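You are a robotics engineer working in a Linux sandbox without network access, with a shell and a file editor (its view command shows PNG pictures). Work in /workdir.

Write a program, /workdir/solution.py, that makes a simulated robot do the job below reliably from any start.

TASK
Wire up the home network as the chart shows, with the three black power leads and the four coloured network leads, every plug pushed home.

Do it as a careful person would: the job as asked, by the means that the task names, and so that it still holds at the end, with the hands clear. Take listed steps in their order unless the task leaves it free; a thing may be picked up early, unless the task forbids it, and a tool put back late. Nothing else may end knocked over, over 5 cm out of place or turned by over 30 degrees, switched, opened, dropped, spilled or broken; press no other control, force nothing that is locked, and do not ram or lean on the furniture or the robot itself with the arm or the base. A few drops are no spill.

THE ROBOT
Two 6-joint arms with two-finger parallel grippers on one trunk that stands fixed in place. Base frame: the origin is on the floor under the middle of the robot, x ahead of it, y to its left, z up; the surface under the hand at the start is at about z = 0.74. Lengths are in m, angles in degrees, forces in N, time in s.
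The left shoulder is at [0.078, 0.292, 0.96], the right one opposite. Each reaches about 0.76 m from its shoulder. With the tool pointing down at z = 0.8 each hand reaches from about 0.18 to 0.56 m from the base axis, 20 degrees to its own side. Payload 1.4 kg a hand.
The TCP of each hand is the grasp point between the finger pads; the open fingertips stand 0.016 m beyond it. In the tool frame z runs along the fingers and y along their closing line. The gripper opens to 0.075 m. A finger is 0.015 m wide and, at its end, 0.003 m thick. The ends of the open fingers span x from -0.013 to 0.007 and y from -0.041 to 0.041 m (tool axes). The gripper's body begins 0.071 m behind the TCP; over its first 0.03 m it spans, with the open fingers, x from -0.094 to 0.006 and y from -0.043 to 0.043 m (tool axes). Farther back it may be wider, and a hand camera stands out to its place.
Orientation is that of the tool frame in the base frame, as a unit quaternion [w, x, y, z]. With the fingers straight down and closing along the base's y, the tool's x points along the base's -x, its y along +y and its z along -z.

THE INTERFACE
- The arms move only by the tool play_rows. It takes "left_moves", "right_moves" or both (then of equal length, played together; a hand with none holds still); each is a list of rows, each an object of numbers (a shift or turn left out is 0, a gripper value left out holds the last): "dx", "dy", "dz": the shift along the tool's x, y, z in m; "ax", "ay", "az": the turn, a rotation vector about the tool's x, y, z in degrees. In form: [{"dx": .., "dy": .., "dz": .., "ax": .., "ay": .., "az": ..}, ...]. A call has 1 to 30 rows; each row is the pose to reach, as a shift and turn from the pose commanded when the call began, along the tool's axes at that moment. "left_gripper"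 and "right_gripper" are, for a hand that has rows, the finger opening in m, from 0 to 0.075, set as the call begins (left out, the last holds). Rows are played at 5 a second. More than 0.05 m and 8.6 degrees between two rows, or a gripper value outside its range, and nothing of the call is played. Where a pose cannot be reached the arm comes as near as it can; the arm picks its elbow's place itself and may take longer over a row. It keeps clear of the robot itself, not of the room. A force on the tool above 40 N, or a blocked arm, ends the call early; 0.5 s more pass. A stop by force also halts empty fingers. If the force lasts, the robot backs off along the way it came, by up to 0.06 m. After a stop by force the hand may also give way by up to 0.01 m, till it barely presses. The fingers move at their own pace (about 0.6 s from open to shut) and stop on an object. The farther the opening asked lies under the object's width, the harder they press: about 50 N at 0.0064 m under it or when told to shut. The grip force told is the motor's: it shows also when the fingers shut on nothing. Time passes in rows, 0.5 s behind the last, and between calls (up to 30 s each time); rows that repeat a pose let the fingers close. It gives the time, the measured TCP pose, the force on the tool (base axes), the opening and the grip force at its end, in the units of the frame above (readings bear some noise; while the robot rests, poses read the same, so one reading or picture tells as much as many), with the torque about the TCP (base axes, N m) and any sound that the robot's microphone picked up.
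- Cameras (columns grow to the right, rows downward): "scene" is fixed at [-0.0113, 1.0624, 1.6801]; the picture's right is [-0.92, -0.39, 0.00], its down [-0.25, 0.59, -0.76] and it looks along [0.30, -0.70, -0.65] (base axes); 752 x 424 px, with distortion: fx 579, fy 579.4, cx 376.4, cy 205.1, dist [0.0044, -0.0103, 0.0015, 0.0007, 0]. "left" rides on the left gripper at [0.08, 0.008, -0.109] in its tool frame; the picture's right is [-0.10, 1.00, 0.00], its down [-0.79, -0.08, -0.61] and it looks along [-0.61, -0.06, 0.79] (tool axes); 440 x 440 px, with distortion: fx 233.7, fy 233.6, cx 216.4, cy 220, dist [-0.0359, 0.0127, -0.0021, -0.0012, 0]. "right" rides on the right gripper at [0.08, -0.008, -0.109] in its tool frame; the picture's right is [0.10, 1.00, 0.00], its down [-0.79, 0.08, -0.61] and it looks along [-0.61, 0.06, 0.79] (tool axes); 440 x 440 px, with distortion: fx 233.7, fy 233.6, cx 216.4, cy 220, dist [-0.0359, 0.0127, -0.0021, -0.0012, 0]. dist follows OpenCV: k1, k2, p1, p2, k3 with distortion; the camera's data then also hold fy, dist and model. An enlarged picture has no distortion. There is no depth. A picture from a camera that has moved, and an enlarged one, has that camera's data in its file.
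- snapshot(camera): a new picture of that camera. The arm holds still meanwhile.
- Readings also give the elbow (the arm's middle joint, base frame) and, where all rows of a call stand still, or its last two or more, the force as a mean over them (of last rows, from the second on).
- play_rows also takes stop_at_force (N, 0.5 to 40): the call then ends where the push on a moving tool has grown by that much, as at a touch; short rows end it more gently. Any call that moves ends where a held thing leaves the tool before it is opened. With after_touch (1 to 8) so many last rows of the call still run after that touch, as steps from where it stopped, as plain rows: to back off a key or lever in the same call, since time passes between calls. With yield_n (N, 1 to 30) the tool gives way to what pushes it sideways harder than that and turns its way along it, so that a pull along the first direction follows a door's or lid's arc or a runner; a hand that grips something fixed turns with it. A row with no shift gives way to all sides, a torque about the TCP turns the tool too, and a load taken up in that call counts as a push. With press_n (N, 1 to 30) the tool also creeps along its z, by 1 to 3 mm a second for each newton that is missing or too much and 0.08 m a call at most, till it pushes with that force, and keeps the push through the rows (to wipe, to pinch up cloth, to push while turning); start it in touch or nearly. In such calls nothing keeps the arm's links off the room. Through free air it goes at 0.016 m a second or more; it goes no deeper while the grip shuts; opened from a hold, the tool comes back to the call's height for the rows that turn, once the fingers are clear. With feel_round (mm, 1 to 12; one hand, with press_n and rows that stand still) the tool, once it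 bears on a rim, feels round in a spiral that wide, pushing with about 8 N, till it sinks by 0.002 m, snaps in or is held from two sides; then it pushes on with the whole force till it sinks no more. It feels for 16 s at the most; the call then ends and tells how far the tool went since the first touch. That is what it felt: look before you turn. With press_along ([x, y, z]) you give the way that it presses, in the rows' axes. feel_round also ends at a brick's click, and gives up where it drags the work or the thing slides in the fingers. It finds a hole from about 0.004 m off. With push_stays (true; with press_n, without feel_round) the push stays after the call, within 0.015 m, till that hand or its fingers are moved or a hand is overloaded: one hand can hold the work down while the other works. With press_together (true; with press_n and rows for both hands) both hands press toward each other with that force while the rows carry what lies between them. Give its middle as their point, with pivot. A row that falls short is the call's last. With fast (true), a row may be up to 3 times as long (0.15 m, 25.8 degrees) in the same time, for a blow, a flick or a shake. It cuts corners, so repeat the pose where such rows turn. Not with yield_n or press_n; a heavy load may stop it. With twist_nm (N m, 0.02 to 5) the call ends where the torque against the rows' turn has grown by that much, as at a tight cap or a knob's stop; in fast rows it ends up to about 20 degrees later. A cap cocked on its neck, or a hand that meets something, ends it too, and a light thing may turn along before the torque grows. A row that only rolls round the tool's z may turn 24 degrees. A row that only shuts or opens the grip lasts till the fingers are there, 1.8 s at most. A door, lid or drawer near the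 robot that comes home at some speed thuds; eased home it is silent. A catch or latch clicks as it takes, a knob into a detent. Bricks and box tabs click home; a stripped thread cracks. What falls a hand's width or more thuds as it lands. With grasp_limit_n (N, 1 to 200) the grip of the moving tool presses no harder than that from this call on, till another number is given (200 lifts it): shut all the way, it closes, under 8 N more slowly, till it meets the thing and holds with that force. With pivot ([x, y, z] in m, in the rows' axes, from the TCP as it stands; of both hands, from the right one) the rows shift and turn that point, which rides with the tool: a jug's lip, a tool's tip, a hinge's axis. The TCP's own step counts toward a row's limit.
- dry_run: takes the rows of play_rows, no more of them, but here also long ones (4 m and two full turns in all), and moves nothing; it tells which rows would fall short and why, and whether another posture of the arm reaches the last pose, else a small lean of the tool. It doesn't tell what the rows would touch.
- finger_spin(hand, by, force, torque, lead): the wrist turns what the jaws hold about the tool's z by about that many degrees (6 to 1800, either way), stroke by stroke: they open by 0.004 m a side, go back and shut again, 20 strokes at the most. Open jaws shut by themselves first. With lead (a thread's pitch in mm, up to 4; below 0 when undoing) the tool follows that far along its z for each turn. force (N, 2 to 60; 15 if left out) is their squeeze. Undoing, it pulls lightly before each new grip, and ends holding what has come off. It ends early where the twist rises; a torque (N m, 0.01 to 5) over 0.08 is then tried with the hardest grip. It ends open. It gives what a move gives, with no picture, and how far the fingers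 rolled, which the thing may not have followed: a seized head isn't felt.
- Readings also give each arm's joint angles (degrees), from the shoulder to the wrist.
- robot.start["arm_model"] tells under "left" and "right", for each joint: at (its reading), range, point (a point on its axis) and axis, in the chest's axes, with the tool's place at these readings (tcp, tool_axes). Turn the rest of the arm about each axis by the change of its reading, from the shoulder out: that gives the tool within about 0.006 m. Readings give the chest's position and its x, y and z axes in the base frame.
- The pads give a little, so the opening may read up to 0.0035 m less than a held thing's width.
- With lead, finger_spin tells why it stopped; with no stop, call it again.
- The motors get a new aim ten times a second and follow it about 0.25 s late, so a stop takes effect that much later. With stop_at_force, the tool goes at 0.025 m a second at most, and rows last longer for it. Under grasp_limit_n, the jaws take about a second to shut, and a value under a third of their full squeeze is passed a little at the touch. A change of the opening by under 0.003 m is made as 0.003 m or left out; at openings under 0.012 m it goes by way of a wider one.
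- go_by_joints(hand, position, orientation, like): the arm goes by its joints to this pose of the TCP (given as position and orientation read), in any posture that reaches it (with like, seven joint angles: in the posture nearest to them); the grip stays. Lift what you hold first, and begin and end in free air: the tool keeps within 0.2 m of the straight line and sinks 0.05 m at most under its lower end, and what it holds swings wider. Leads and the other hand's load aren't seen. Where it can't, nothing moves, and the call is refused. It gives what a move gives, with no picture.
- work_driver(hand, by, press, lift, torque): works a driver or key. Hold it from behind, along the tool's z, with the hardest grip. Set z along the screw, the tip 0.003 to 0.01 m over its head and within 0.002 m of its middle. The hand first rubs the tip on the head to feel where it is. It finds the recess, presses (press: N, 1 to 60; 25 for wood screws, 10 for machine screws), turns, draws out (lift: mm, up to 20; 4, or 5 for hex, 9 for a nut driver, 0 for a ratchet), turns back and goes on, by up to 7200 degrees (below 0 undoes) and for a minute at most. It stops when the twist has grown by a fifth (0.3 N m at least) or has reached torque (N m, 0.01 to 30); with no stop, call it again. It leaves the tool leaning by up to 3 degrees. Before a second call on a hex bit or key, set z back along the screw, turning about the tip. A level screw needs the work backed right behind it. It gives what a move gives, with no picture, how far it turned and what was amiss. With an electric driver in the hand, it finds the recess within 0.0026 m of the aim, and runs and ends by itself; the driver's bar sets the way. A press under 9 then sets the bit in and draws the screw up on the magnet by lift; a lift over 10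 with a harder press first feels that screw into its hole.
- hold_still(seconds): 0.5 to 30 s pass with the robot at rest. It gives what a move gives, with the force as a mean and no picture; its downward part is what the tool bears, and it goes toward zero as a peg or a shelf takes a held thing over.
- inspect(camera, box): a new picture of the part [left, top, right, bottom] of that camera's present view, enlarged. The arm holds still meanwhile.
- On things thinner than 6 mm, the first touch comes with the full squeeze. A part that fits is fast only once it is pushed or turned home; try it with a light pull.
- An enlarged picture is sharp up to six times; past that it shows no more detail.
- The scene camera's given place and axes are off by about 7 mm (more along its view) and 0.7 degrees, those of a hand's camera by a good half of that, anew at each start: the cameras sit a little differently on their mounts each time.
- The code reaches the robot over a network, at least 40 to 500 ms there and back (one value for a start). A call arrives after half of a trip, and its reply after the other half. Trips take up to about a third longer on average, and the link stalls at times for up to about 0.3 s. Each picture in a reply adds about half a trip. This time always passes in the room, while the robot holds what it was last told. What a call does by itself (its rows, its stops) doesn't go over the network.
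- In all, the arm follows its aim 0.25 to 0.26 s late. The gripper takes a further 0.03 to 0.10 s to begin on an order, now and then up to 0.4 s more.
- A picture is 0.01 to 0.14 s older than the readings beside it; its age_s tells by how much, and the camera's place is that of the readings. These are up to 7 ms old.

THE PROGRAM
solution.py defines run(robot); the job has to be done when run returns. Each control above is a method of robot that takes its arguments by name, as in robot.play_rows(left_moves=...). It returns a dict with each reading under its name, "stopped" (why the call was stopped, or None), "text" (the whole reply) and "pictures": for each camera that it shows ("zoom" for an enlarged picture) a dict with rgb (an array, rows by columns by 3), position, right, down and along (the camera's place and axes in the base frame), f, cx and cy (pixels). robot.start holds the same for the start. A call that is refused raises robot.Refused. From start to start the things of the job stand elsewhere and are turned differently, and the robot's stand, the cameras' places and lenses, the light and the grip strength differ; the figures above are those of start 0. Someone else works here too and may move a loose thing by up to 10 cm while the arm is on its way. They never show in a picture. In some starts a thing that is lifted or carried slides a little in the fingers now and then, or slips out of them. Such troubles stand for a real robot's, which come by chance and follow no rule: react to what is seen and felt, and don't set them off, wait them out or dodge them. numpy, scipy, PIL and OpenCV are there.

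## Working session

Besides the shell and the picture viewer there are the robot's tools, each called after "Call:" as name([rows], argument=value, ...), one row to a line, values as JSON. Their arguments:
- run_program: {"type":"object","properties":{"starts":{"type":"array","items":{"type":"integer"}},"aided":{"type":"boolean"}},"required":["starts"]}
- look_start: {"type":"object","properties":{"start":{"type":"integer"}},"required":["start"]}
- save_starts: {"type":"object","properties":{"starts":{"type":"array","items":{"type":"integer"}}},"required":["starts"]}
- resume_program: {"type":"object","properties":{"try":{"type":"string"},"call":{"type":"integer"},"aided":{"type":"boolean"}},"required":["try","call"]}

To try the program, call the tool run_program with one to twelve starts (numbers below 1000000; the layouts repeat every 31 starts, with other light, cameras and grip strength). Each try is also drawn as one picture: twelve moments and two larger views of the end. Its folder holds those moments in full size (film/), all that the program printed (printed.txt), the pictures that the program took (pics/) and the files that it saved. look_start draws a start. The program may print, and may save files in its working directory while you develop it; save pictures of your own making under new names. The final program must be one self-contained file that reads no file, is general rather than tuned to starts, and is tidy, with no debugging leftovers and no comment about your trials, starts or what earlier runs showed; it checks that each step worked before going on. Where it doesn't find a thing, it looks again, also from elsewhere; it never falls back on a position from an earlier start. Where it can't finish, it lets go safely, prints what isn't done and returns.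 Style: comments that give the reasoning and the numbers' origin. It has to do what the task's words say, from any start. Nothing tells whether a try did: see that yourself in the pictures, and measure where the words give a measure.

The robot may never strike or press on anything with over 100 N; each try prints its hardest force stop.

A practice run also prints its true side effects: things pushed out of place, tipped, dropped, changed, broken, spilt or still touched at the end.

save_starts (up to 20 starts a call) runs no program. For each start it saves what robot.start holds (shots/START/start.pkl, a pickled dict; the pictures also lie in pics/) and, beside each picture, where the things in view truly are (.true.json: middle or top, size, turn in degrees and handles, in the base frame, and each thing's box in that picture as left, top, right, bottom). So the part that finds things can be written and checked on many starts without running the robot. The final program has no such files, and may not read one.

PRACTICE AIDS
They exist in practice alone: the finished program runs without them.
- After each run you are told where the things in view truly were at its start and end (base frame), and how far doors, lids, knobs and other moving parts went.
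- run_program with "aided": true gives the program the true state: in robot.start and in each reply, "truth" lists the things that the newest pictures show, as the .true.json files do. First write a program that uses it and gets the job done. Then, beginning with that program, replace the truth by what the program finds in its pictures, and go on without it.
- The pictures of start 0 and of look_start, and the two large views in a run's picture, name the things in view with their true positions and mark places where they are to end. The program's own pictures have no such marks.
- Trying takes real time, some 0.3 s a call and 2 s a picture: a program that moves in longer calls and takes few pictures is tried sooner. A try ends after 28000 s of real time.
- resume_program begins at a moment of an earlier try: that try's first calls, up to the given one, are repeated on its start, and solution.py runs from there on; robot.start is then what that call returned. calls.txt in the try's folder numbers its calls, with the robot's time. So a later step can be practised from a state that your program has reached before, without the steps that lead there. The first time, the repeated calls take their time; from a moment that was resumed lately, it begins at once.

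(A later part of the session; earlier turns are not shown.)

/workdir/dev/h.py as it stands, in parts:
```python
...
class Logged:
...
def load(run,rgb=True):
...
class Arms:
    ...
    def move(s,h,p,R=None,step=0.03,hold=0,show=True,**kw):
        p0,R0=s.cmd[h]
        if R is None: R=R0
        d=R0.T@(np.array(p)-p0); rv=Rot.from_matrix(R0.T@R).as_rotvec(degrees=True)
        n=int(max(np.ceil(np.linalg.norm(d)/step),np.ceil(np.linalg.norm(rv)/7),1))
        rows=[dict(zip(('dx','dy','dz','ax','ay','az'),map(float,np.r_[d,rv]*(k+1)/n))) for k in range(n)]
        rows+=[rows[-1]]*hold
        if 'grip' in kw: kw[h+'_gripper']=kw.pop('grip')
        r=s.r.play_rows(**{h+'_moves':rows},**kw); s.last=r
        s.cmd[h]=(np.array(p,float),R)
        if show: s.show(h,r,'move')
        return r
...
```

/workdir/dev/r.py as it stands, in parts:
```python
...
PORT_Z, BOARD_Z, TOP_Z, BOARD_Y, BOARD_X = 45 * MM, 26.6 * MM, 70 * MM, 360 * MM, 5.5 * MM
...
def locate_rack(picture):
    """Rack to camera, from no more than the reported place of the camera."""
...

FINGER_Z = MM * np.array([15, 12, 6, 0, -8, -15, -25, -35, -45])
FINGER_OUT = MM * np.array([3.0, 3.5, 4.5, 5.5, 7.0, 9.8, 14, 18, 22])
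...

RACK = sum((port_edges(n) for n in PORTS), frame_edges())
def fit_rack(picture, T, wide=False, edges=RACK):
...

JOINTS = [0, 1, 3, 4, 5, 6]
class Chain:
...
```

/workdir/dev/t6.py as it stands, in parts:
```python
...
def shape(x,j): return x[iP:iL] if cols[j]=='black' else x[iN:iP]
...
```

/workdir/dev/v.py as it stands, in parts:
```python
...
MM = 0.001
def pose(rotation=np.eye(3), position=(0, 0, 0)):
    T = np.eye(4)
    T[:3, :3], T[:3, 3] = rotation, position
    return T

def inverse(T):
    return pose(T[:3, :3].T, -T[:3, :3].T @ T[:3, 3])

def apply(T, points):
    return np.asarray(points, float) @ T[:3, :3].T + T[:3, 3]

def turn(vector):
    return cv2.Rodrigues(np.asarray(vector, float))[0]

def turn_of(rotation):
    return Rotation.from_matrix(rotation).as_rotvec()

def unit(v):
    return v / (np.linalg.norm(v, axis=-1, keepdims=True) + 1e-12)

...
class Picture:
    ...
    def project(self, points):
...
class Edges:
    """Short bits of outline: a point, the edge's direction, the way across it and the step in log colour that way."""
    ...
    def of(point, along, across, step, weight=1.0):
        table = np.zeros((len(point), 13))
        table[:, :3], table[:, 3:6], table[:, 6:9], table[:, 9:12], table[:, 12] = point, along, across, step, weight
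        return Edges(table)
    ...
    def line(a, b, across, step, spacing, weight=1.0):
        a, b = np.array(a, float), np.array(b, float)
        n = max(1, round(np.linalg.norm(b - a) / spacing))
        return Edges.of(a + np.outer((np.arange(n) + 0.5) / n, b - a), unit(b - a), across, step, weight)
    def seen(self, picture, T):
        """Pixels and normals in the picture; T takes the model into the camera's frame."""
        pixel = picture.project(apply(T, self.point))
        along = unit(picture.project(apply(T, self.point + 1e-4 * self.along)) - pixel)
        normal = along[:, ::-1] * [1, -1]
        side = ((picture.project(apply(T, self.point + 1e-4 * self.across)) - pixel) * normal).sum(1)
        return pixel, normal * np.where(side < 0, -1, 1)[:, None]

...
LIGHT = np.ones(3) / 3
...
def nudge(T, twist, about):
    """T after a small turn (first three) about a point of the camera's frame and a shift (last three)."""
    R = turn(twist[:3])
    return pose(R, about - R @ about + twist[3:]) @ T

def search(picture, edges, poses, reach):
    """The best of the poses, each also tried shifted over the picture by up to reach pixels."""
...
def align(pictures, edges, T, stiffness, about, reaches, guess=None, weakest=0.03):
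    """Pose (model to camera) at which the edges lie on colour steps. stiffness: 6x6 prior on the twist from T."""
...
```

```bash
cd /workdir; cat dev/t3.py dev/t8.py; cat mont.py; python3 -c "
import pickle
s=pickle.load(open('shots/5/start.pkl','rb'))
print(s.keys()); print(s['arm_model']); print(s['text'][:3000])
"; cat shots/5/pics/*scene.true.json | head -c 3000
```

```text
import sys; sys.path[:0]=['/workdir/dev','/workdir']
from h import *; from r import *; import g
from scipy.optimize import least_squares
np.set_printoptions(suppress=True,linewidth=170)
out=pickle.load(open('tmp/cal.pkl','rb'))
def grav(P,A,T):
    # crude masses: upper arm, forearm, wrist, hand
    ms=[(1,0.8,(P[1]+P[2])/2),(2,0.9,(P[2]+P[3])/2),(3,0.5,P[4]),(4,0.4,P[5]),(5,0.7,apply(T,[-0.04,0,-0.1]))]
    return np.array([sum(m*np.cross(c-P[j],[0,0,-9.8])@A[j] for k,m,c in ms if k>=j) for j in range(6)])
for run,(D,am,chest) in out.items():
  for mode in (0,1):
    D=[d for d in D if d['hits']>60 and d['frac']>0.62]
    ch={h:Chain(am[h],np.array(chest)) for h in am}
    for d in D:
        d['qr']=np.radians(d['q'])[JOINTS]; T,P,A=ch[d['h']].forward(d['qr']); d['fk']=T; d['tau']=grav(P,A,T)
        d['about']=apply(d['T'],[0,np.clip(inverse(d['T'])[1,3],-0.3,0.3),PORT_Z])
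        C=np.linalg.inv(d['info']/0.5**2+np.eye(6)*1e-3)+np.diag([0.001**2]*3+[0.0003**2]*3); d['L']=np.linalg.cholesky(np.linalg.inv(C)).T
    def errs(x):
        E=[]
        for d in D:
            a=x[4:22] if d['h']=='left' else x[22:40]
            q=d['qr']+a[:6]+a[12:]*d['tau']*mode
            cam=ch[d['h']].forward(q)[0]@inverse(d['fk'])@d['rep']@pose(turn(a[6:9]),a[9:12])
            Tp=inverse(cam)@pose(turn([0,0,x[3]]),x[:3]); M=d['T']@inverse(Tp)
            E.append(np.r_[turn_of(M[:3,:3]),apply(M,d['about'])-d['about']])
        return np.array(E)
    sg=np.r_[[0.02,0.02,0.02,0.04,0.04,0.04],[0.005]*3,[0.003]*3,[0.003,0.003,0.003,0.02,0.03,0.03]]
    def res(x): return np.r_[np.concatenate([d['L']@e for d,e in zip(D,errs(x))]),x[4:22]/sg,x[22:]/sg,(x[2]-0.74)/0.001]
    x=np.r_[0.5,0,0.74,0,np.zeros(36)]; x=least_squares(res,x,x_scale=0.01).x; x=least_squares(res,x,x_scale=0.01,loss='soft_l1').x
    E=errs(x)
    print(run,mode,len(D),np.round(x[:4],4),'chi',np.round(np.sqrt(np.mean(res(x)**2)),2),'rms deg',np.round(np.degrees(E[:,:3]).std(0),2),np.round(np.degrees(E[:,:3]).mean(0),2),'mm',np.round(E[:,3:].std(0)*1e3,2))
    for a in(x[4:22],x[22:]): print('   off',np.round(np.degrees(a[:6]),2),'mount',np.round(np.degrees(a[6:9]),2),np.round(a[9:12]*1e3,1),'comp',np.round(np.degrees(a[12:]),2))
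    if mode and run[-1]=='7': print(np.round(np.c_[np.degrees(E[:,:3]),E[:,3:]*1e3,[np.degrees(d['qr']) for d in D]],1)[:24])
import sys; sys.path[:0]=['/workdir/dev','/workdir']
from h import *; from r import *; import g
from scipy.sparse import lil_matrix
from scipy.optimize._numdiff import approx_derivative, group_columns
np.set_printoptions(suppress=True,linewidth=170)
zs=np.array([15,12,6,0,-8,-15,-25,-35,-45.])
m0=np.r_[[2.8,3.5,4.5,5.5,6.8,9,13,17,21],[-6,-8.2,-13,-18,-24.5,-30,-38],16,7,7,0]; NM=len(m0)
def model(m,gap):
    E=Edges(); gap=gap+2*m[19]
    for s in(-1,1):
        o=np.c_[m[17]+(m[18]-m[17])*(15-zs)/60,s*(gap/2+m[:9]),zs]; i=np.c_[m[9:16],np.full(7,s*gap/2),zs[:7]]
        for k in range(8):
            n=[2,3,3,3,3,3,3,3][k]; f=((np.arange(n)+.5)/n)[:,None]
            E+=Edges.of(o[k]+f*(o[k+1]-o[k]),unit(o[k+1]-o[k]),[0,s,0],LIGHT)
            if k<6 and gap>40: E+=Edges.of(i[k]+f*(i[k+1]-i[k]),unit(i[k+1]-i[k]),[0,-s,0],LIGHT)
        E+=Edges.of(np.array([[m[17]-1,s*(gap/2+1.0),m[16]],[m[17]-1,s*(gap/2+1.6),m[16]]]),[0,1,0],[0,0,1],LIGHT,2)
    E.table[:,:3]*=MM; return E
S=[]
for s in range(31):
    d=pickle.load(open(f'shots/{s}/start.pkl','rb'))
    for h in('left','right'):
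        p=Picture(d['pictures'][h]); T=inverse(nominal_mount(h)); E=model(m0,75); about=T[:3,3]
        ps=[(p,d[h+'_finger_gap']*1e3)]
        if s in(5,7):
            L=load(f'runs/006_start{s}'); ps=[]
            for i,(n,k,r) in enumerate(L):
                if n=='inspect' and k['camera']==h: gp=L[i-2][2][h+'_finger_gap']*1e3; ps+=[(Picture(L[i-1][2]['pictures'][h]),gp),(Picture(r['pictures']['zoom']),gp)]
            p=ps[0][0]
        Tb,px,ins=search(p,E,[nudge(T,np.r_[0,0,0,about*k],about) for k in(-.06,-.04,-.02,0,.02,.04,.06)],16)
        sh=(px-E.seen(p,Tb)[0]).mean(0)/p.focal*Tb[2,3]; Tb=nudge(Tb,np.r_[0,0,0,sh,0],about)
        Tf,hits,frac,_=align([p],E,T,np.diag([1/0.007**2]*3+[1/0.004**2]*3),about,[3,2,1.5],guess=Tb)
        if frac>0.6: S.append((h,ps,T,Tf,s))
n=len(S); print(n)
def mk(x): return [nudge(S[i][2],x[NM+6*i:NM+6+6*i]*1e-3,np.zeros(3)) for i in range(n)]
x=np.r_[m0,np.concatenate([np.r_[turn_of((a[3]@inverse(a[2]))[:3,:3]),(a[3]@inverse(a[2]))[:3,3]]*1e3 for a in S])]
for reach in(3,3,2,2,1.5):
    obs=[]
    for i,T in enumerate(mk(x)):
        for p,gp in S[i][1]:
            E=model(x[:NM],gp); px,nn=E.seen(p,T); off,st=find_edges(p,px,nn,E.step,reach*(p.focal[0]/234)**.7); ok=np.flatnonzero((st>0.12)&p.sees(px))
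            obs.append((i,p,round(gp,1),ok,px[ok]+nn[ok]*off[ok,None],nn[ok]))
    def res(x):
        T=mk(x); M={gp:model(x[:NM],gp) for gp in {o[2] for o in obs}}
        o=np.concatenate([((p.project(apply(T[i],M[gp].point[ok]))-q)*nn).sum(1) for i,p,gp,ok,q,nn in obs]); o=np.sign(o)*0.4*np.sqrt(np.log1p((o/0.4)**2))
        return np.r_[o,(x[:NM]-m0)*0.05,x[NM:]*0.4/np.tile([4,4,4,2.5,2.5,3.5],n),x[NM:].reshape(-1,6).mean(0)*3]
    J=lil_matrix((len(res(x))-6,len(x))); J[:,:NM]=1; k=0
    for i,p,gp,ok,_,_ in obs: J[k:k+len(ok),NM+6*i:NM+6+6*i]=1; k+=len(ok)
    J[np.arange(k,k+len(x)),np.arange(len(x))]=1; gc=group_columns(J)
    for _ in range(4):
        A=approx_derivative(lambda x:res(x)[:-6],x,method='2-point',abs_step=1e-3,sparsity=(J,gc)).toarray(); A=np.vstack([A,np.c_[np.zeros((6,NM)),np.tile(np.eye(6),n)*3/n]]); r0=res(x); dx=-np.linalg.solve(A.T@A,A.T@r0)
        for a in(1,.5,.25,.1):
            if (res(x+a*dx)**2).sum()<(r0**2).sum(): x=x+a*dx; break
    print(np.median(abs(res(x))).round(3),np.round(x[:NM],2))
c=x[NM:].reshape(-1,6); print(np.round(c.mean(0),2),np.round(c.std(0),2))
ims=[]
for i,a in enumerate(S):
    if a[4] in(5,7):
        print(a[4],a[0],np.round(c[i],1),[round(gp,1) for p,gp in a[1]])
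        if a[4]==5: ims+=[draw(p,[(model(x[:NM],gp),mk(x)[i],(255,0,0))],2,0.5)[:500,100:780,::-1] for p,gp in a[1][1::2]]
from mont import mont; mont(ims,3,'tmp/c.png',0.9)
import sys, cv2, numpy as np
def mont(files, cols, out, scale=1.0, labels=None):
    ims=[cv2.imread(f) if isinstance(f,str) else f for f in files]
    ims=[cv2.resize(i,None,fx=scale,fy=scale,interpolation=cv2.INTER_AREA if scale<1 else cv2.INTER_CUBIC) for i in ims]
    h=max(i.shape[0] for i in ims); w=max(i.shape[1] for i in ims)
    rows=(len(ims)+cols-1)//cols
    M=np.zeros((rows*h,cols*w,3),np.uint8)
    for k,i in enumerate(ims):
        r,c=divmod(k,cols); M[r*h:r*h+i.shape[0],c*w:c*w+i.shape[1]]=i
        lab=labels[k] if labels else (files[k][-24:] if isinstance(files[k],str) else str(k))
        cv2.putText(M,str(lab),(c*w+3,r*h+13),0,0.42,(0,255,255),1)
    cv2.imwrite(out,M)
if __name__=='__main__':
    mont(sys.argv[4:],int(sys.argv[1]),sys.argv[3],float(sys.argv[2]))
dict_keys(['stopped', 'text', 'clock', 'left_position', 'left_orientation', 'left_force', 'left_ft_torque', 'left_finger_gap', 'left_finger_force', 'left_joint angles', 'left_elbow', 'right_position', 'right_orientation', 'right_force', 'right_ft_torque', 'right_finger_gap', 'right_finger_force', 'right_joint angles', 'right_elbow', 'chest position', 'chest axes', 'pictures', 'arm_model'])
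{'left': {'at': [40.44, 10.22, 0.0, 83.54, 86.04, 89.68, 40.2], 'range': [[-148.0, 173.0], [-88.0, 118.0], [0.0, 0.0], [2.0, 175.0], [-88.0, 88.0], [2.0, 178.0], [-118.0, 118.0]], 'point': [[0.06, 0.3, -0.0409], [0.0752, 0.287, 0.0], [0.0752, 0.287, 0.0], [0.1109, 0.2566, 0.2598], [0.2999, 0.0955, 0.3036], [0.3302, 0.0697, 0.2297], [0.3001, 0.0951, 0.1943]], 'axis': [[0.0, 0.0, -1.0], [0.6486, 0.7611, 0.0], [0.0, 0.0, 0.0], [0.6486, 0.7611, 0.0], [0.6486, 0.7611, 0.0], [0.7611, -0.6486, 0.0034], [0.0011, 0.0065, 1.0]], 'slides': [False, False, False, False, False, False, False], 'tcp': [0.256, 0.0944, 0.0633], 'tool_axes': [[-1.0, 0.0041, 0.001], [0.0041, 1.0, -0.0065], [-0.0011, -0.0065, -1.0]]}, 'right': {'at': [-34.38, 4.25, 0.0, 90.67, 84.81, 90.49, -34.1], 'range': [[-148.0, 173.0], [-88.0, 118.0], [0.0, 0.0], [2.0, 175.0], [-88.0, 88.0], [2.0, 178.0], [-118.0, 118.0]], 'point': [[0.06, -0.3, -0.0409], [0.0765, -0.3113, 0.0], [0.0765, -0.3113, 0.0], [0.0927, -0.3223, 0.2633], [0.2984, -0.4631, 0.302], [0.3312, -0.4856, 0.2282], [0.2986, -0.4636, 0.1927]], 'axis': [[0.0, 0.0, 1.0], [0.5647, 0.8253, 0.0], [0.0, 0.0, 0.0], [0.5647, 0.8253, 0.0], [0.5647, 0.8253, 0.0], [-0.8253, 0.5647, -0.0048], [-0.0009, -0.0098, -1.0]], 'slides': [False, False, False, False, False, False, False], 'tcp': [0.2545, -0.4647, 0.0618], 'tool_axes': [[-1.0, 0.005, 0.0008], [0.005, 0.9999, -0.0098], [-0.0009, -0.0098, -1.0]]}}
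clock: 0.0
left_position: [0.2558, 0.0942, 1.0235]
left_orientation: [-0.001, 0.003, 1.0, -0.003]
left_force: [-1.0, 0.1, 0.0]
left_ft_torque: [-0.03, 0.03, 0.02]
left_finger_gap: 0.075
left_finger_force: 0.0
left_joint angles: [40.4, 10.2, 0.0, 83.5, 86.0, 89.7, 40.2]
left_elbow: [0.111, 0.2568, 1.22]
right_position: [0.2542, -0.4647, 1.022]
right_orientation: [0.0, 0.003, 1.0, -0.005]
right_force: [-0.2, 0.2, -0.4]
right_ft_torque: [-0.01, 0.0, -0.02]
right_finger_gap: 0.075
right_finger_force: 0.1
right_joint angles: [-34.4, 4.2, 0.0, 90.7, 84.8, 90.5, -34.1]
right_elbow: [0.093, -0.322, 1.2231]
chest position: [-0.0, 0.0, 0.9601]
chest axes: [[1.0, -0.0004, 0.0], [0.0004, 1.0, 0.0], [0.0, 0.0, 1.0]]
{"time_s": 0.0, "things": [{"name": "network lead", "centre": [0.324, 0.278, 0.743], "corners": [[0.271, 0.255, 0.742], [0.402, 0.254, 0.746], [0.398, 0.308, 0.746], [0.263, 0.293, 0.742]], "top_z": 0.746, "box": [307, 353, 411, 415]}, {"name": "network plug", "centre": [0.426, 0.309, 0.746], "size": [0.014, 0.012, 0.037], "yaw": -86.0, "tilt": 90, "foot_top_z": [0.74, 0.752], "box": [277, 363, 308, 381]}, {"name": "network plug", "centre": [0.43, 0.256, 0.746], "size": [0.014, 0.012, 0.037], "yaw": -87.0, "tilt": 90, "foot_top_z": [0.74, 0.752], "box": [299, 340, 329, 356]}, {"name": "power lead", "centre": [0.336, 0.2, 0.743], "corners": [[0.405, 0.157, 0.746], [0.418, 0.209, 0.746], [0.28, 0.232, 0.742], [0.271, 0.199, 0.742]], "top_z": 0.746, "box": [336, 318, 426, 380]}, {"name": "power plug", "centre": [0.443, 0.203, 0.746], "size": [0.012, 0.012, 0.034], "yaw": -104.0, "tilt": 90, "foot_top_z": [0.74, 0.752], "box": [319, 320, 339, 336]}, {"name": "power plug", "centre": [0.43, 0.15, 0.746], "size": [0.012, 0.012, 0.034], "yaw": -104.0, "tilt": 90, "foot_top_z": [0.74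, 0.752], "box": [344, 306, 364, 320]}, {"name": "power lead", "centre": [0.32, 0.099, 0.743], "corners": [[0.388, 0.053, 0.746], [0.402, 0.105, 0.746], [0.269, 0.136, 0.742], [0.256, 0.101, 0.742]], "top_z": 0.746, "box": [380, 290, 463, 343]}, {"name": "power plug", "centre": [0.426, 0.099, 0.746], "size": [0.012, 0.012, 0.034], "yaw": -105.0, "tilt": 90, "foot_top_z": [0.74, 0.752], "box": [362, 292, 381, 305]}, {"name": "power plug", "centre": [0.413, 0.046, 0.746], "size": [0.012, 0.012, 0.034], "yaw": -105.0, "tilt": 90, "foot_top_z": [0.74, 0.752], "box": [384, 280, 403, 292]}, {"name": "network lead", "centre": [0.285, -0.019, 0.743], "corners": [[0.231, -0.04, 0.742], [0.362, -0.045, 0.746], [0.361, 0.009, 0.746], [0.227, 0.006, 0.742]], "top_z": 0.746, "box": [427, 269, 509, 308]}, {"name": "network plug", "centre": [0.389, 0.01, 0.746], "size": [0.014, 0.012, 0.037], "yaw": -89.0, "tilt": 90, "foot_top_z": [0.74, 0.752], "box": [402, 273, 428, 286]}, {"name": "network plug", "centre": [0.389, -0.044, 0.746], "size": [0.014, 0.012, 0.037], "yaw": -89.0, "tilt": 90, "foot_top_z": [0.74, 0.752], "box": [415, 261, 439, 271]}, {"name": "power lead", "centre": [0.318, -0.117, 0.743], "corners": [[0.394, -0.149, 0.746], [0.397, -0.095, 0.746], [0.257, -0.095, 0.742], [0.256, -0.128, 0.742]], "top_z": 0.746, "box": [433, 243, 508, 276]}, {"name": "power plug", "centre": [0.423, -0.096, 0.746], "size": [0.012, 0.012, 0.034], "yaw": -93.0, "tilt": 90, "foot_top_z": [0.74, 0.752], "box": [413, 247, 433, 255]}, {"name": "power plug", "centre": [0.42, -0.15, 0.746], "size": [0.012, 0.012, 0.034], "yaw": -93.0, "tilt": 90, "foot_top_z": [0.74, 0.752], "box": [426, 236, 446, 245]}, {"name": "network lead", "centre": [0.318, -0.245, 0.743], "corners": [[0.393, -0.275, 0.746],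 [0.396, -0.221, 0.746], [0.264, -0.221, 0.742], [0.259, -0.267, 0.742]], "top_z": 0.746, "box": [458, 220, 
```

Call:
look_start(start=5)

```text
clock: 0.0
left_position: [0.2558, 0.0942, 1.0235]
left_orientation: [-0.001, 0.003, 1.0, -0.003]
left_force: [-1.0, 0.1, 0.0]
left_ft_torque: [-0.03, 0.03, 0.02]
left_finger_gap: 0.075
left_finger_force: 0.0
left_joint angles: [40.4, 10.2, 0.0, 83.5, 86.0, 89.7, 40.2]
left_elbow: [0.111, 0.2568, 1.22]
right_position: [0.2542, -0.4647, 1.022]
right_orientation: [0.0, 0.003, 1.0, -0.005]
right_force: [-0.2, 0.2, -0.4]
right_ft_torque: [-0.01, 0.0, -0.02]
right_finger_gap: 0.075
right_finger_force: 0.1
right_joint angles: [-34.4, 4.2, 0.0, 90.7, 84.8, 90.5, -34.1]
right_elbow: [0.093, -0.322, 1.2231]
chest position: [-0.0, 0.0, 0.9601]
chest axes: [[1.0, -0.0004, 0.0], [0.0004, 1.0, 0.0], [0.0, 0.0, 1.0]]
pictures: runs/007_start5/pics/000_scene.png, runs/007_start5/pics/000_right.png, runs/007_start5/pics/000_left.png
```

```bash
cd /workdir; python3 mont.py 2 1.2 tmp/a.png runs/007_start5/pics/000_scene.png shots/5/pics/000_scene.png runs/007_start5/pics/000_left.png runs/007_start5/pics/000_right.png; ls runs/006_start5/pics | head -80
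```

```text
000_left.json
000_left.png
000_right.json
000_right.png
000_scene.json
000_scene.png
005_left.json
005_left.png
009_left.json
009_left.png
010_zoom.json
010_zoom.png
012_left.json
012_left.png
013_zoom.json
013_zoom.png
016_left.json
016_left.png
017_zoom.json
017_zoom.png
019_left.json
019_left.png
022_left.json
022_left.png
024_left.json
024_left.png
026_left.json
026_left.png
029_left.json
029_left.png
031_left.json
031_left.png
033_left.json
033_left.png
036_left.json
036_left.png
038_left.json
038_left.png
040_left.json
040_left.png
043_left.json
043_left.png
045_left.json
045_left.png
047_left.json
047_left.png
050_left.json
050_left.png
052_left.json
052_left.png
054_left.json
054_left.png
057_left.json
057_left.png
059_left.json
059_left.png
061_left.json
061_left.png
064_left.json
064_left.png
066_left.json
066_left.png
068_left.json
068_left.png
124_right.json
124_right.png
128_right.json
128_right.png
129_zoom.json
129_zoom.png
131_right.json
131_right.png
132_zoom.json
132_zoom.png
134_right.json
134_right.png
135_zoom.json
135_zoom.png
138_right.json
138_right.png
```

View /workdir/tmp/a.png

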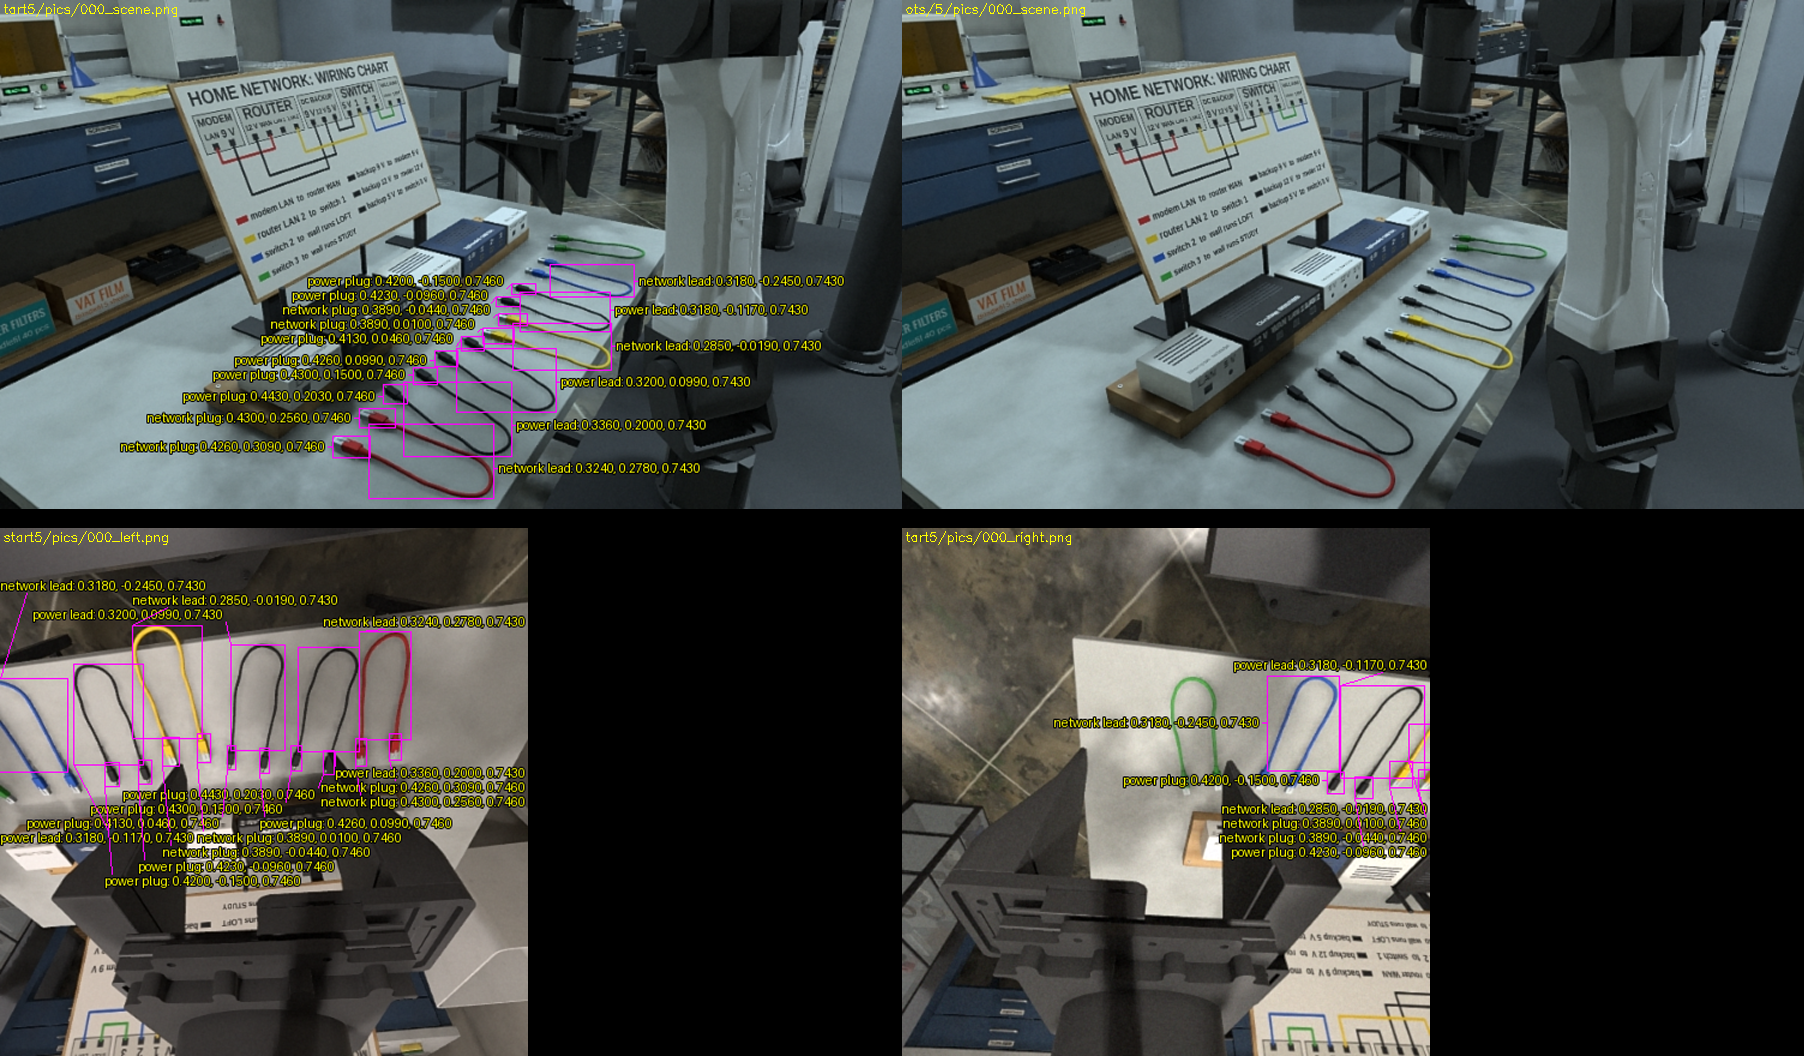

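```bash
cd /workdir; cp dev/r.py dev/r_old.py
python3 - <<'E'
import re
s=open('dev/r.py').read()
a=s.index('FINGER_Z = '); b=s.index('RACK = sum')
new='''FINGER_Z = MM * np.array([17.3, 15, 12, 6, 0, -8, -15, -25, -35, -45])
FINGER_OUT = MM * np.array([2.4, 2.94, 3.49, 4.48, 5.52, 6.74, 8.61, 12.81, 16.82, 20.89])
FINGER_BACK = MM * np.array([6.0, 6.07, 6.1, 6.2, 6.3, 6.4, 6.5, 6.6, 6.7, 6.87])
FINGER_FRONT = MM * np.array([-5.2, -6.9, -9.45, -15, -19.8, -24.7, -29.1, -35.9, -50, -65])
PAD = 0.38 * MM

def finger_edges(gap):
    edges = Edges()
    for side in (-1, 1):
        outer = np.c_[FINGER_BACK, side * (gap / 2 + PAD + FINGER_OUT), FINGER_Z]
        inner = np.c_[FINGER_FRONT, np.full(10, side * (gap / 2 + PAD)), FINGER_Z]
        for k in range(1, 9):
            edges += Edges.line(outer[k], outer[k + 1], [0, side, 0], LIGHT, 2.5 * MM)
            if k < 7 and gap > 0.04:
                edges += Edges.line(inner[k], inner[k + 1], [0, -side, 0], LIGHT, 3 * MM)
        edges += Edges.of(MM * np.array([[5.07, 0, 17.3]] * 2) + np.outer(gap / 2 + PAD + MM * np.array([1, 1.6]), [0, side, 0]), [0, 1, 0], [0, 0, 1], LIGHT, 2)
    return edges

def mask_hand(picture, mount, gap, margin):
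    hidden = np.zeros(picture.free.shape, np.uint8)
    def fill(points):
        pixels = picture.project(apply(inverse(mount), points))
        cv2.fillConvexPoly(hidden, cv2.convexHull(np.round(np.clip(pixels, -3000, 3000)).astype(np.int32)), 1)
    z, out, front = np.r_[FINGER_Z, -0.06], np.r_[FINGER_OUT, 0.027], np.r_[FINGER_FRONT, -0.09]
    for side in (-1, 1):
        rings = [[(x, side * (gap / 2 + PAD + y), h) for x in (0.0065, f) for y in (0, o)] for h, o, f in zip(z, out, front)]
        for a, b in zip(rings, rings[1:]):
            fill(np.array(a + b))
    fill(np.array([(x, y, h) for x in (0.008, -0.09) for y in (-0.06, 0.06) for h in (-0.055, -0.12)]))
    size = 2 * int(margin * picture.focal[0] / 0.14) + 1
    picture.free[cv2.dilate(hidden, cv2.getStructuringElement(cv2.MORPH_ELLIPSE, (size, size))) > 0] = 0

'''
s=s[:a]+new+s[b:]
s=s[:s.index('JOINTS = [')]
open('dev/r.py','w').write(s)
E
cat > dev/k.py <<'E'
from p import *

SIDES = ("left", "right")
JOINTS = [0, 1, 3, 4, 5, 6]

def twist_pose(twist):
    return pose(turn(twist[:3]), twist[3:])

def twist_between(T, start, about):
    change = T @ inverse(start)
    return np.r_[turn_of(change[:3, :3]), apply(change, about) - about]

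def tool_pose(position, yaw=0.0, lean=0.0, roll=0.0):
    """The tool pointing down, then leaned so that the fingers point ahead, then turned about the vertical (degrees)."""
    return pose(Rotation.from_euler("ZXY", [yaw, roll, -lean], degrees=True).as_matrix() @ np.diag([-1.0, 1.0, -1.0]), position)

def shifted(T, x=0.0, y=0.0, z=0.0):
    return pose(position=(x, y, z)) @ T

class Chain:
    def __init__(self, model, chest):
        self.at = np.radians(model["at"])[JOINTS]
        self.range = np.radians(model["range"])[JOINTS]
        self.points = np.array(model["point"])[JOINTS] + chest
        self.axes = unit(np.array(model["axis"])[JOINTS])
        self.tool = pose(Rotation.from_matrix(np.array(model["tool_axes"]).T).as_matrix(), np.array(model["tcp"]) + chest)

    def forward(self, q):
        T, points, axes = np.eye(4), [], []
        for point, axis, angle in zip(self.points, self.axes, q - self.at):
            points.append(apply(T, point))
            axes.append(T[:3, :3] @ axis)
            R = turn(axis * angle)
            T = T @ pose(R, point - R @ point)
        T, axes = T @ self.tool, np.array(axes)
        return T, np.vstack([axes.T, np.cross(axes, T[:3, 3] - points).T])

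    def solve(self, target, q):
        """Joint angles near q that reach the target, and their least distance from a joint's end (negative if none do)."""
        for _ in range(40):
            T, J = self.forward(q)
            error = twist_between(target, T, T[:3, 3])
            if np.abs(error).max() < 1e-5:
                return q, np.minimum(q - self.range[:, 0], self.range[:, 1] - q).min()
            step = np.linalg.solve(J.T @ J + 1e-5 * np.eye(6), J.T @ error)
            q = q + step / max(1, np.abs(step).max() / 0.4)
        return q, -1.0

class Belief:
    """Kalman filter: the rack's place (x, y, z, yaw) and per arm 6 joint offsets, 6 passing errors, 6 errors of the camera's mount."""
    PASSING = np.array([0.003] * 3 + [0.8 * MM] * 3)

    def __init__(self):
        arm = np.r_[[0.025] * 3, [0.045] * 3, self.PASSING, [0.006] * 3, 3 * MM, 3 * MM, 4.5 * MM]
        self.x = np.r_[0.52, 0.04, 0.74, np.zeros(37)]
        self.P = np.diag(np.r_[0.08, 0.1, 0.004, 0.1, arm, arm] ** 2)

    def rack(self, x=None):
        x = self.x if x is None else x
        return pose(turn([0, 0, x[3]]), x[:3])

    def fade(self, first, share):
        part = slice(first, first + 6)
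        self.x[part] *= share
        self.P[part] *= share
        self.P[:, part] *= share
        self.P[part, part] += (1 - share ** 2) * np.diag(self.PASSING ** 2)

    def slope(self, model, about):
        T = model(self.x)
        return np.array([twist_between(model(self.x + 1e-6 * e), T, about) for e in np.eye(len(self.x))]).T * 1e6

    def update(self, H, information, pull):
        gain = self.P @ H.T @ np.linalg.inv(np.eye(len(H)) + information @ H @ self.P @ H.T)
        self.x = self.x + gain @ pull
        self.P = self.P - gain @ information @ H @ self.P
        self.P = (self.P + self.P.T) / 2

    def observe(self, model, about, pictures, edges, reaches, guess=None, least=0.5):
        """Fits the edges, whose pose in the camera is model(x), and takes the fit in if it is a good one."""
        noise, floor = 0.5, np.diag([0.001 ** 2] * 3 + [(0.2 * MM) ** 2] * 3)
        T, H = model(self.x), self.slope(model, about)
        spread = H @ self.P @ H.T + floor
        stiffness = noise ** 2 * np.linalg.inv(4 * spread)
        fitted, hits, share, information = align(pictures, edges, T, stiffness, about, reaches, guess)
        twist = twist_between(fitted, T, about)
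        surprise = twist @ np.linalg.solve(spread, twist)
        good = hits > 20 and share > least and surprise < 40
        if DEBUG: print(f"   observe hits {hits:.0f} share {share:.2f} surprise {surprise:.1f} {np.round(np.degrees(twist[:3]),2)} {np.round(twist[3:]*1e3,1)} {good}")
        if good:
            limit = np.linalg.inv(noise ** 2 * np.eye(6) + information @ floor)
            self.update(H, limit @ information, limit @ (information + stiffness) @ twist)
        return good

DEBUG = True

class Arm:
    def __init__(self, robot, side, belief):
        self.robot, self.side, self.belief = robot, side, belief
        self.sign = 1 if side == "left" else -1
        self.first = 4 + 18 * SIDES.index(side)
        self.chain = Chain(robot.start["arm_model"][side], np.array(robot.start["chest position"]))
        self.reading = None
        self.read(robot.start)
        self.told_mount = inverse(self.reading) @ Picture(robot.start["pictures"][side]).reported

    def read(self, reply):
        w, x, y, z = reply[self.side + "_orientation"]
        reading = pose(Rotation.from_quat([x, y, z, w]).as_matrix(), reply[self.side + "_position"])
        if self.reading is not None:
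            moved = twist_between(reading, self.reading, self.reading[:3, 3])
            self.belief.fade(self.first + 6, np.exp(-np.linalg.norm(moved[3:]) / 0.25 - np.linalg.norm(moved[:3]) / 0.8))
        self.reading, self.reply = reading, reply
        self.q = np.radians(reply[self.side + "_joint angles"])[JOINTS]
        self.gap, self.force = reply[self.side + "_finger_gap"], np.array(reply[self.side + "_force"])

    def mount(self, x=None):
        x = self.belief.x if x is None else x
        return pose(position=x[self.first + 15:self.first + 18]) @ self.told_mount @ pose(turn(x[self.first + 12:self.first + 15]))

    def tool(self, x=None):
        """The tool's true pose in the rack's frame."""
        x = self.belief.x if x is None else x
        offsets, passing = x[self.first:self.first + 6], x[self.first + 6:self.first + 12]
        bend = self.chain.forward(self.q + offsets)[0] @ inverse(self.chain.forward(self.q)[0])
        return inverse(self.belief.rack(x)) @ bend @ self.reading @ twist_pose(passing)

    def camera(self, x=None):
        return self.tool(x) @ self.mount(x)

    def reading_for(self, target):
        """What the motors read when the tool truly stands at the target, and the room that the joints have left there."""
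        offsets, passing = self.belief.x[self.first:self.first + 6], self.belief.x[self.first + 6:self.first + 12]
        true = self.belief.rack() @ target @ inverse(twist_pose(passing))
        q, room = self.chain.solve(true, self.q + offsets)
        return self.chain.forward(q - offsets)[0] @ inverse(self.chain.forward(q)[0]) @ true, room

    def play(self, poses, grip=None, **options):
        """Plays poses that are given from the tool's present one."""
        rows = [dict(zip(("dx", "dy", "dz", "ax", "ay", "az"), map(float, np.r_[T[:3, 3], np.degrees(turn_of(T[:3, :3]))]))) for T in poses]
        if grip is not None:
            options[self.side + "_gripper"] = float(grip)
        reply = self.robot.play_rows(**{self.side + "_moves": rows}, **options)
        self.read(reply)
        return reply

    def go(self, *targets, step=0.035, rest=1, **options):
        poses, last = [], np.eye(4)
        for target in targets:
            goal = inverse(self.reading) @ self.reading_for(target)[0]
            rotation, shift = turn_of(last[:3, :3].T @ goal[:3, :3]), goal[:3, 3] - last[:3, 3]
            count = int(max(np.linalg.norm(shift) / step, np.linalg.norm(rotation) / 0.13)) + 1
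            poses += [pose(last[:3, :3] @ turn(rotation * k / count), last[:3, 3] + shift * k / count) for k in range(1, count + 1)]
            last = goal
        poses += [last] * rest
        while len(poses) > 30:
            reply = self.play(poses[:30], **options)
            if reply["stopped"]:
                return reply
            poses = [inverse(poses[29]) @ T for T in poses[30:]]
        return self.play(poses, **options)

    def miss(self, target, point=(0, 0, 0)):
        tool = self.tool()
        return twist_between(tool, target, apply(target, point))

    def snapshot(self, margin=2 * MM):
        picture = Picture(self.robot.snapshot(camera=self.side)["pictures"][self.side])
        self.wide = picture
        self.reading = picture.reported @ inverse(self.told_mount)
        if margin: mask_hand(picture, self.mount(), self.gap, margin)
        return picture

    def zoom(self, point, half, margin=1 * MM):
        """An enlarged picture round a point of the rack's frame, about half (m) to each side of it."""
        local = apply(inverse(self.camera()), point)
        size = self.wide.free.shape[0]
        reach = int(np.clip(half / np.linalg.norm(local) * self.wide.focal[0], size / 12, size / 2 - 1))
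        x, y = np.clip(np.round(self.wide.project(local)), reach, size - reach)
        picture = Picture(self.robot.inspect(camera=self.side, box=[int(x - reach), int(y - reach), int(x + reach), int(y + reach)])["pictures"]["zoom"])
        if margin: mask_hand(picture, self.mount(), self.gap, margin)
        return picture

    def see_fingers(self):
        pictures = [self.snapshot(0)]
        edges, model = finger_edges(self.gap), lambda x: inverse(self.mount(x))
        T = model(self.belief.x)
        about = T[:3, 3]
        best, _, _ = found = search(pictures[0], edges, [nudge(T, np.r_[0, 0, 0, about * k], about) for k in np.arange(-3, 4) * 0.02], 16)
        shift = (found[1] - edges.seen(pictures[0], best)[0]).mean(0) / pictures[0].focal * best[2, 3]
        guess = nudge(best, np.r_[0, 0, 0, shift, 0], about)
        pictures.append(self.zoom(apply(self.tool(), [0, 0, -0.008]), 0.052, 0))
        guess = align(pictures[:1], edges, T, np.diag([1 / 0.007 ** 2] * 3 + [1 / 0.004 ** 2] * 3), about, [3, 2], guess)[0]
        return self.belief.observe(model, about, pictures, edges, [3, 2, 1.5, 1.5], guess, 0.6)

    def see_rack(self, pictures, edges=RACK, guess=None, reaches=(3, 2.5, 2, 1.5), least=0.45):
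        model = lambda x: inverse(self.camera(x))
        T = model(self.belief.x)
        about = apply(T, [0, np.clip(self.camera()[1, 3], -0.3, 0.3), PORT_Z])
        return self.belief.observe(model, about, pictures, edges, reaches, guess, least)
E
cat > dev/e1.py <<'E'
from h import Logged
from k import *
import pickle
np.set_printoptions(suppress=True,linewidth=170)
def park(a):
    a.go(inverse(a.belief.rack())@tool_pose([0.27,0.43*a.sign,0.98]))
def survey(robot):
    B=Belief(); arms=[Arm(robot,s,B) for s in SIDES]
    p=Picture(robot.start['pictures']['scene']); T,sc=locate_rack(p); T=fit_rack(p,T)[0]; o=(p.reported@T)[:3,3]
    B.x[:2]=o[:2]; B.P[0,0]=B.P[1,1]=0.03**2
    for a in arms: park(a)
    for a in arms:
        s=a.sign
        a.go(inverse(B.rack())@tool_pose([0.33,0.2*s,0.97],0,25))
        p=a.snapshot(6*MM); T,sc=locate_rack(p); T=fit_rack(p,T)[0]
        a.see_rack([p],guess=T)
        a.go(tool_pose([-0.17,0.36*s,0.10]))
        for gap in (0.075,0.045,0.02):
            a.play([np.eye(4)]*3,grip=gap); a.see_fingers()
        for y,x,z,yaw,lean in((0.27,-0.12,0.09,0,35),(0.2,-0.08,0.07,-20,35),(0.12,-0.10,0.10,20,20),(0.05,-0.06,0.06,0,35),(-0.03,-0.10,0.07,0,35)):
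            a.go(tool_pose([x,y*s,z],yaw*s,lean)); p=a.snapshot()
            a.see_rack([p],guess=fit_rack(p,inverse(a.camera()),True)[0])
        a.go(tool_pose([-0.15,0,0.2],0,20)); park(a)
    print(np.round(B.x[:4],4)); 
    for a in arms: print(np.round(np.degrees(B.x[a.first:a.first+6]),2),np.round(B.x[a.first+15:a.first+18]*1e3,1))
    return B,arms
def run(robot):
    robot=Logged(robot); B,arms=survey(robot)
    pickle.dump((robot.n,B,[(a.chain,a.told_mount) for a in arms]),open('/workdir/tmp/state.pkl','wb')); print('calls',robot.n)
    a=arms[0]; rng=np.random.default_rng(0)
    a.go(tool_pose([-0.15,0.2,0.15],0,35))
    for k in range(8):
        t=tool_pose([-0.06,rng.uniform(0,0.3),0.07],0,35); a.go(shifted(t,-0.02,0,0.01))
        out=[]
        for i in range(6):
            a.go(t); out.append(np.round(a.miss(t)[3:]*1e3,1).tolist())
        print(out, np.round(np.degrees(a.miss(t)[:3]),1)); a.see_rack([a.snapshot()])
E
cat > solution.py <<'E'
import sys; sys.path.insert(0,'/workdir/dev')
from e1 import run
E
cd dev; python3 -c "import e1"
```

```text
(no output)
```

Call:
run_program(starts=[5])

```text
start 5: the program ran to its end; ended at 149 s after 115 calls; force stops 0; side effects: none; picture: runs/008_start5/film.png
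truly, at the start (base frame, m): network lead middle [0.324, 0.278, 0.743]; network plug middle [0.426, 0.309, 0.746], turned -86.0 degrees; network plug middle [0.43, 0.256, 0.746], turned -87.0 degrees; power lead middle [0.336, 0.2, 0.743]; power plug middle [0.443, 0.203, 0.746], turned -104.0 degrees; power plug middle [0.43, 0.15, 0.746], turned -104.0 degrees; power lead middle [0.32, 0.099, 0.743]; power plug middle [0.426, 0.099, 0.746], turned -105.0 degrees; power plug middle [0.413, 0.046, 0.746], turned -105.0 degrees; network lead middle [0.285, -0.019, 0.743]; network plug middle [0.389, 0.01, 0.746], turned -89.0 degrees; network plug middle [0.389, -0.044, 0.746], turned -89.0 degrees; power lead middle [0.318, -0.117, 0.743]; power plug middle [0.423, -0.096, 0.746], turned -93.0 degrees; power plug middle [0.42, -0.15, 0.746], turned -93.0 degrees; network lead middle [0.318, -0.245, 0.743]
truly, at the end (base frame, m): network lead middle [0.324, 0.278, 0.743]; network plug middle [0.426, 0.309, 0.746], turned -86.0 degrees; network plug middle [0.43, 0.256, 0.746], turned -87.0 degrees; power lead middle [0.336, 0.2, 0.743]; power plug middle [0.443, 0.203, 0.746], turned -104.0 degrees; power plug middle [0.43, 0.15, 0.746], turned -104.0 degrees; power lead middle [0.32, 0.099, 0.743]; power plug middle [0.426, 0.099, 0.746], turned -105.0 degrees; power plug middle [0.413, 0.046, 0.746], turned -105.0 degrees; network lead middle [0.285, -0.019, 0.743]; network plug middle [0.389, 0.01, 0.746], turned -89.0 degrees; network plug middle [0.389, -0.044, 0.746], turned -89.0 degrees; power lead middle [0.318, -0.117, 0.743]; power plug middle [0.423, -0.096, 0.746], turned -93.0 degrees; power plug middle [0.42, -0.15, 0.746], turned -93.0 degrees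; network lead middle [0.318, -0.245, 0.743]
8 [-0.05 -0.4   0.28] [-0.7 -1.5  3.1] True
   observe hits 140 share 0.82 surprise 7.7 [ 0.09  0.09 -0.1 ] [-0.1 -0.2  0.8] True
   observe hits 90 share 0.83 surprise 4.2 [-0.11 -0.05 -0.02] [-0.1  0.   0.4] True
   observe hits 208 share 0.91 surprise 1.1 [-0.22 -0.08 -0.15] [ 0.5  0.7 -0.3] True
   observe hits 280 share 0.78 surprise 1.5 [-0.02  0.14  0.05] [ 0.9 -0.5 -0.1] True
   observe hits 163 share 0.90 surprise 1.5 [-0.14 -0.    0.12] [ 0.3 -0.4 -0.8] True
   observe hits 265 share 0.96 surprise 2.0 [-0.06  0.03  0.04] [ 1.3  0.2 -0.4] True
   observe hits 259 share 0.89 surprise 3.5 [-0.08 -0.09  0.23] [-0.5  0.5  0.2] True
[ 0.496  -0.0196  0.7372  0.0054]
[0.56 0.14 0.46 0.55 2.04 0.26] [-1.   2.7 -0.9]
[ 0.65  0.51 -0.13  0.81  1.12 -0.07] [ 0.8  1.9 -5.7]
calls 50
[[0.4, 0.1, 0.0], [0.7, -0.2, -0.1], [0.9, 0.1, 0.4], [-1.8, -0.2, -1.3], [-0.7, 0.4, -0.5], [1.9, -0.9, 2.2]] [ 0.1 -0.5  0. ]
   observe hits 174 share 0.91 surprise 0.7 [ 0.02 -0.05  0.11] [-0.4  0.2  0.4] True
[[-0.4, 1.3, -0.7], [2.2, -0.7, 2.0], [-1.1, 0.5, -1.2], [-0.7, 0.2, -0.9], [0.4, -1.2, 0.4], [-0.7, 0.8, -0.9]] [ 0.2  0.2 -0.2]
   observe hits 195 share 0.86 surprise 9.8 [ 0.07  0.05 -0.4 ] [1.4 0.2 0.7] True
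[[3.1, 1.7, 0.6], [-0.0, 0.6, -1.0], [-0.6, -0.7, -0.7], [-0.3, -0.2, -0.6], [0.3, -0.2, 0.2], [-0.7, 0.4, -0.7]] [-0.1  0.5 -0.1]
   observe hits 238 share 0.92 surprise 2.9 [ 0.06 -0.1  -0.15] [-0.4  0.8 -0.1] True
[[0.2, 1.8, 0.6], [0.3, -1.0, 1.2], [-0.3, 0.8, 0.1], [-0.8, 0.6, -0.5], [0.8, -1.4, 0.4], [-1.2, 0.6, -1.7]] [ 0.2  0.1 -0.3]
   observe hits 256 share 0.93 surprise 8.2 [-0.04 -0.18 -0.09] [-1.4 -0.3 -0.9] True
[[-0.3, -0.5, 0.6], [2.6, -0.9, 1.2], [-2.6, 0.1, -2.3], [1.3, 0.3, 0.2], [1.3, -0.4, 0.8], [-1.6, -0.0, -0.9]] [ 0.1  0.1 -0.1]
   observe hits 160 share 0.94 surprise 7.2 [-0.1   0.3   0.31] [ 1.6 -0.   0.3] True
[[-1.0, -0.1, 0.7], [-0.3, -0.4, 0.3], [-0.4, -0.4, 0.3], [-0.1, 0.3, -1.0], [0.7, 0.6, -0.2], [-0.0, -0.0, -0.5]] [-0.   0.  -0.3]
   observe hits 172 share 0.91 surprise 5.5 [-0.15  0.25  0.17] [0.9 0.  0. ] True
[[0.1, 1.7, 1.1], [-0.3, 0.9, 0.3], [-0.3, -0.8, 0.8], [0.8, 0.1, -0.3], [0.8, -0.2, 0.0], [-1.8, -0.0, -0.9]] [0.  0.2 0.1]
   observe hits 203 share 0.93 surprise 4.5 [ 0.08 -0.22 -0.07] [-1.3  0.2 -0. ] True
[[-0.1, 0.5, 1.3], [0.2, 0.1, 0.2], [1.3, -0.5, 1.1], [0.6, -0.2, 0.2], [0.7, -0.2, -0.3], [-0.9, 1.0, -0.7]] [-0.   0.4  0.2]
   observe hits 194 share 0.92 surprise 8.2 [0.01 0.12 0.01] [ 1.8 -0.3  0.3] True
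```

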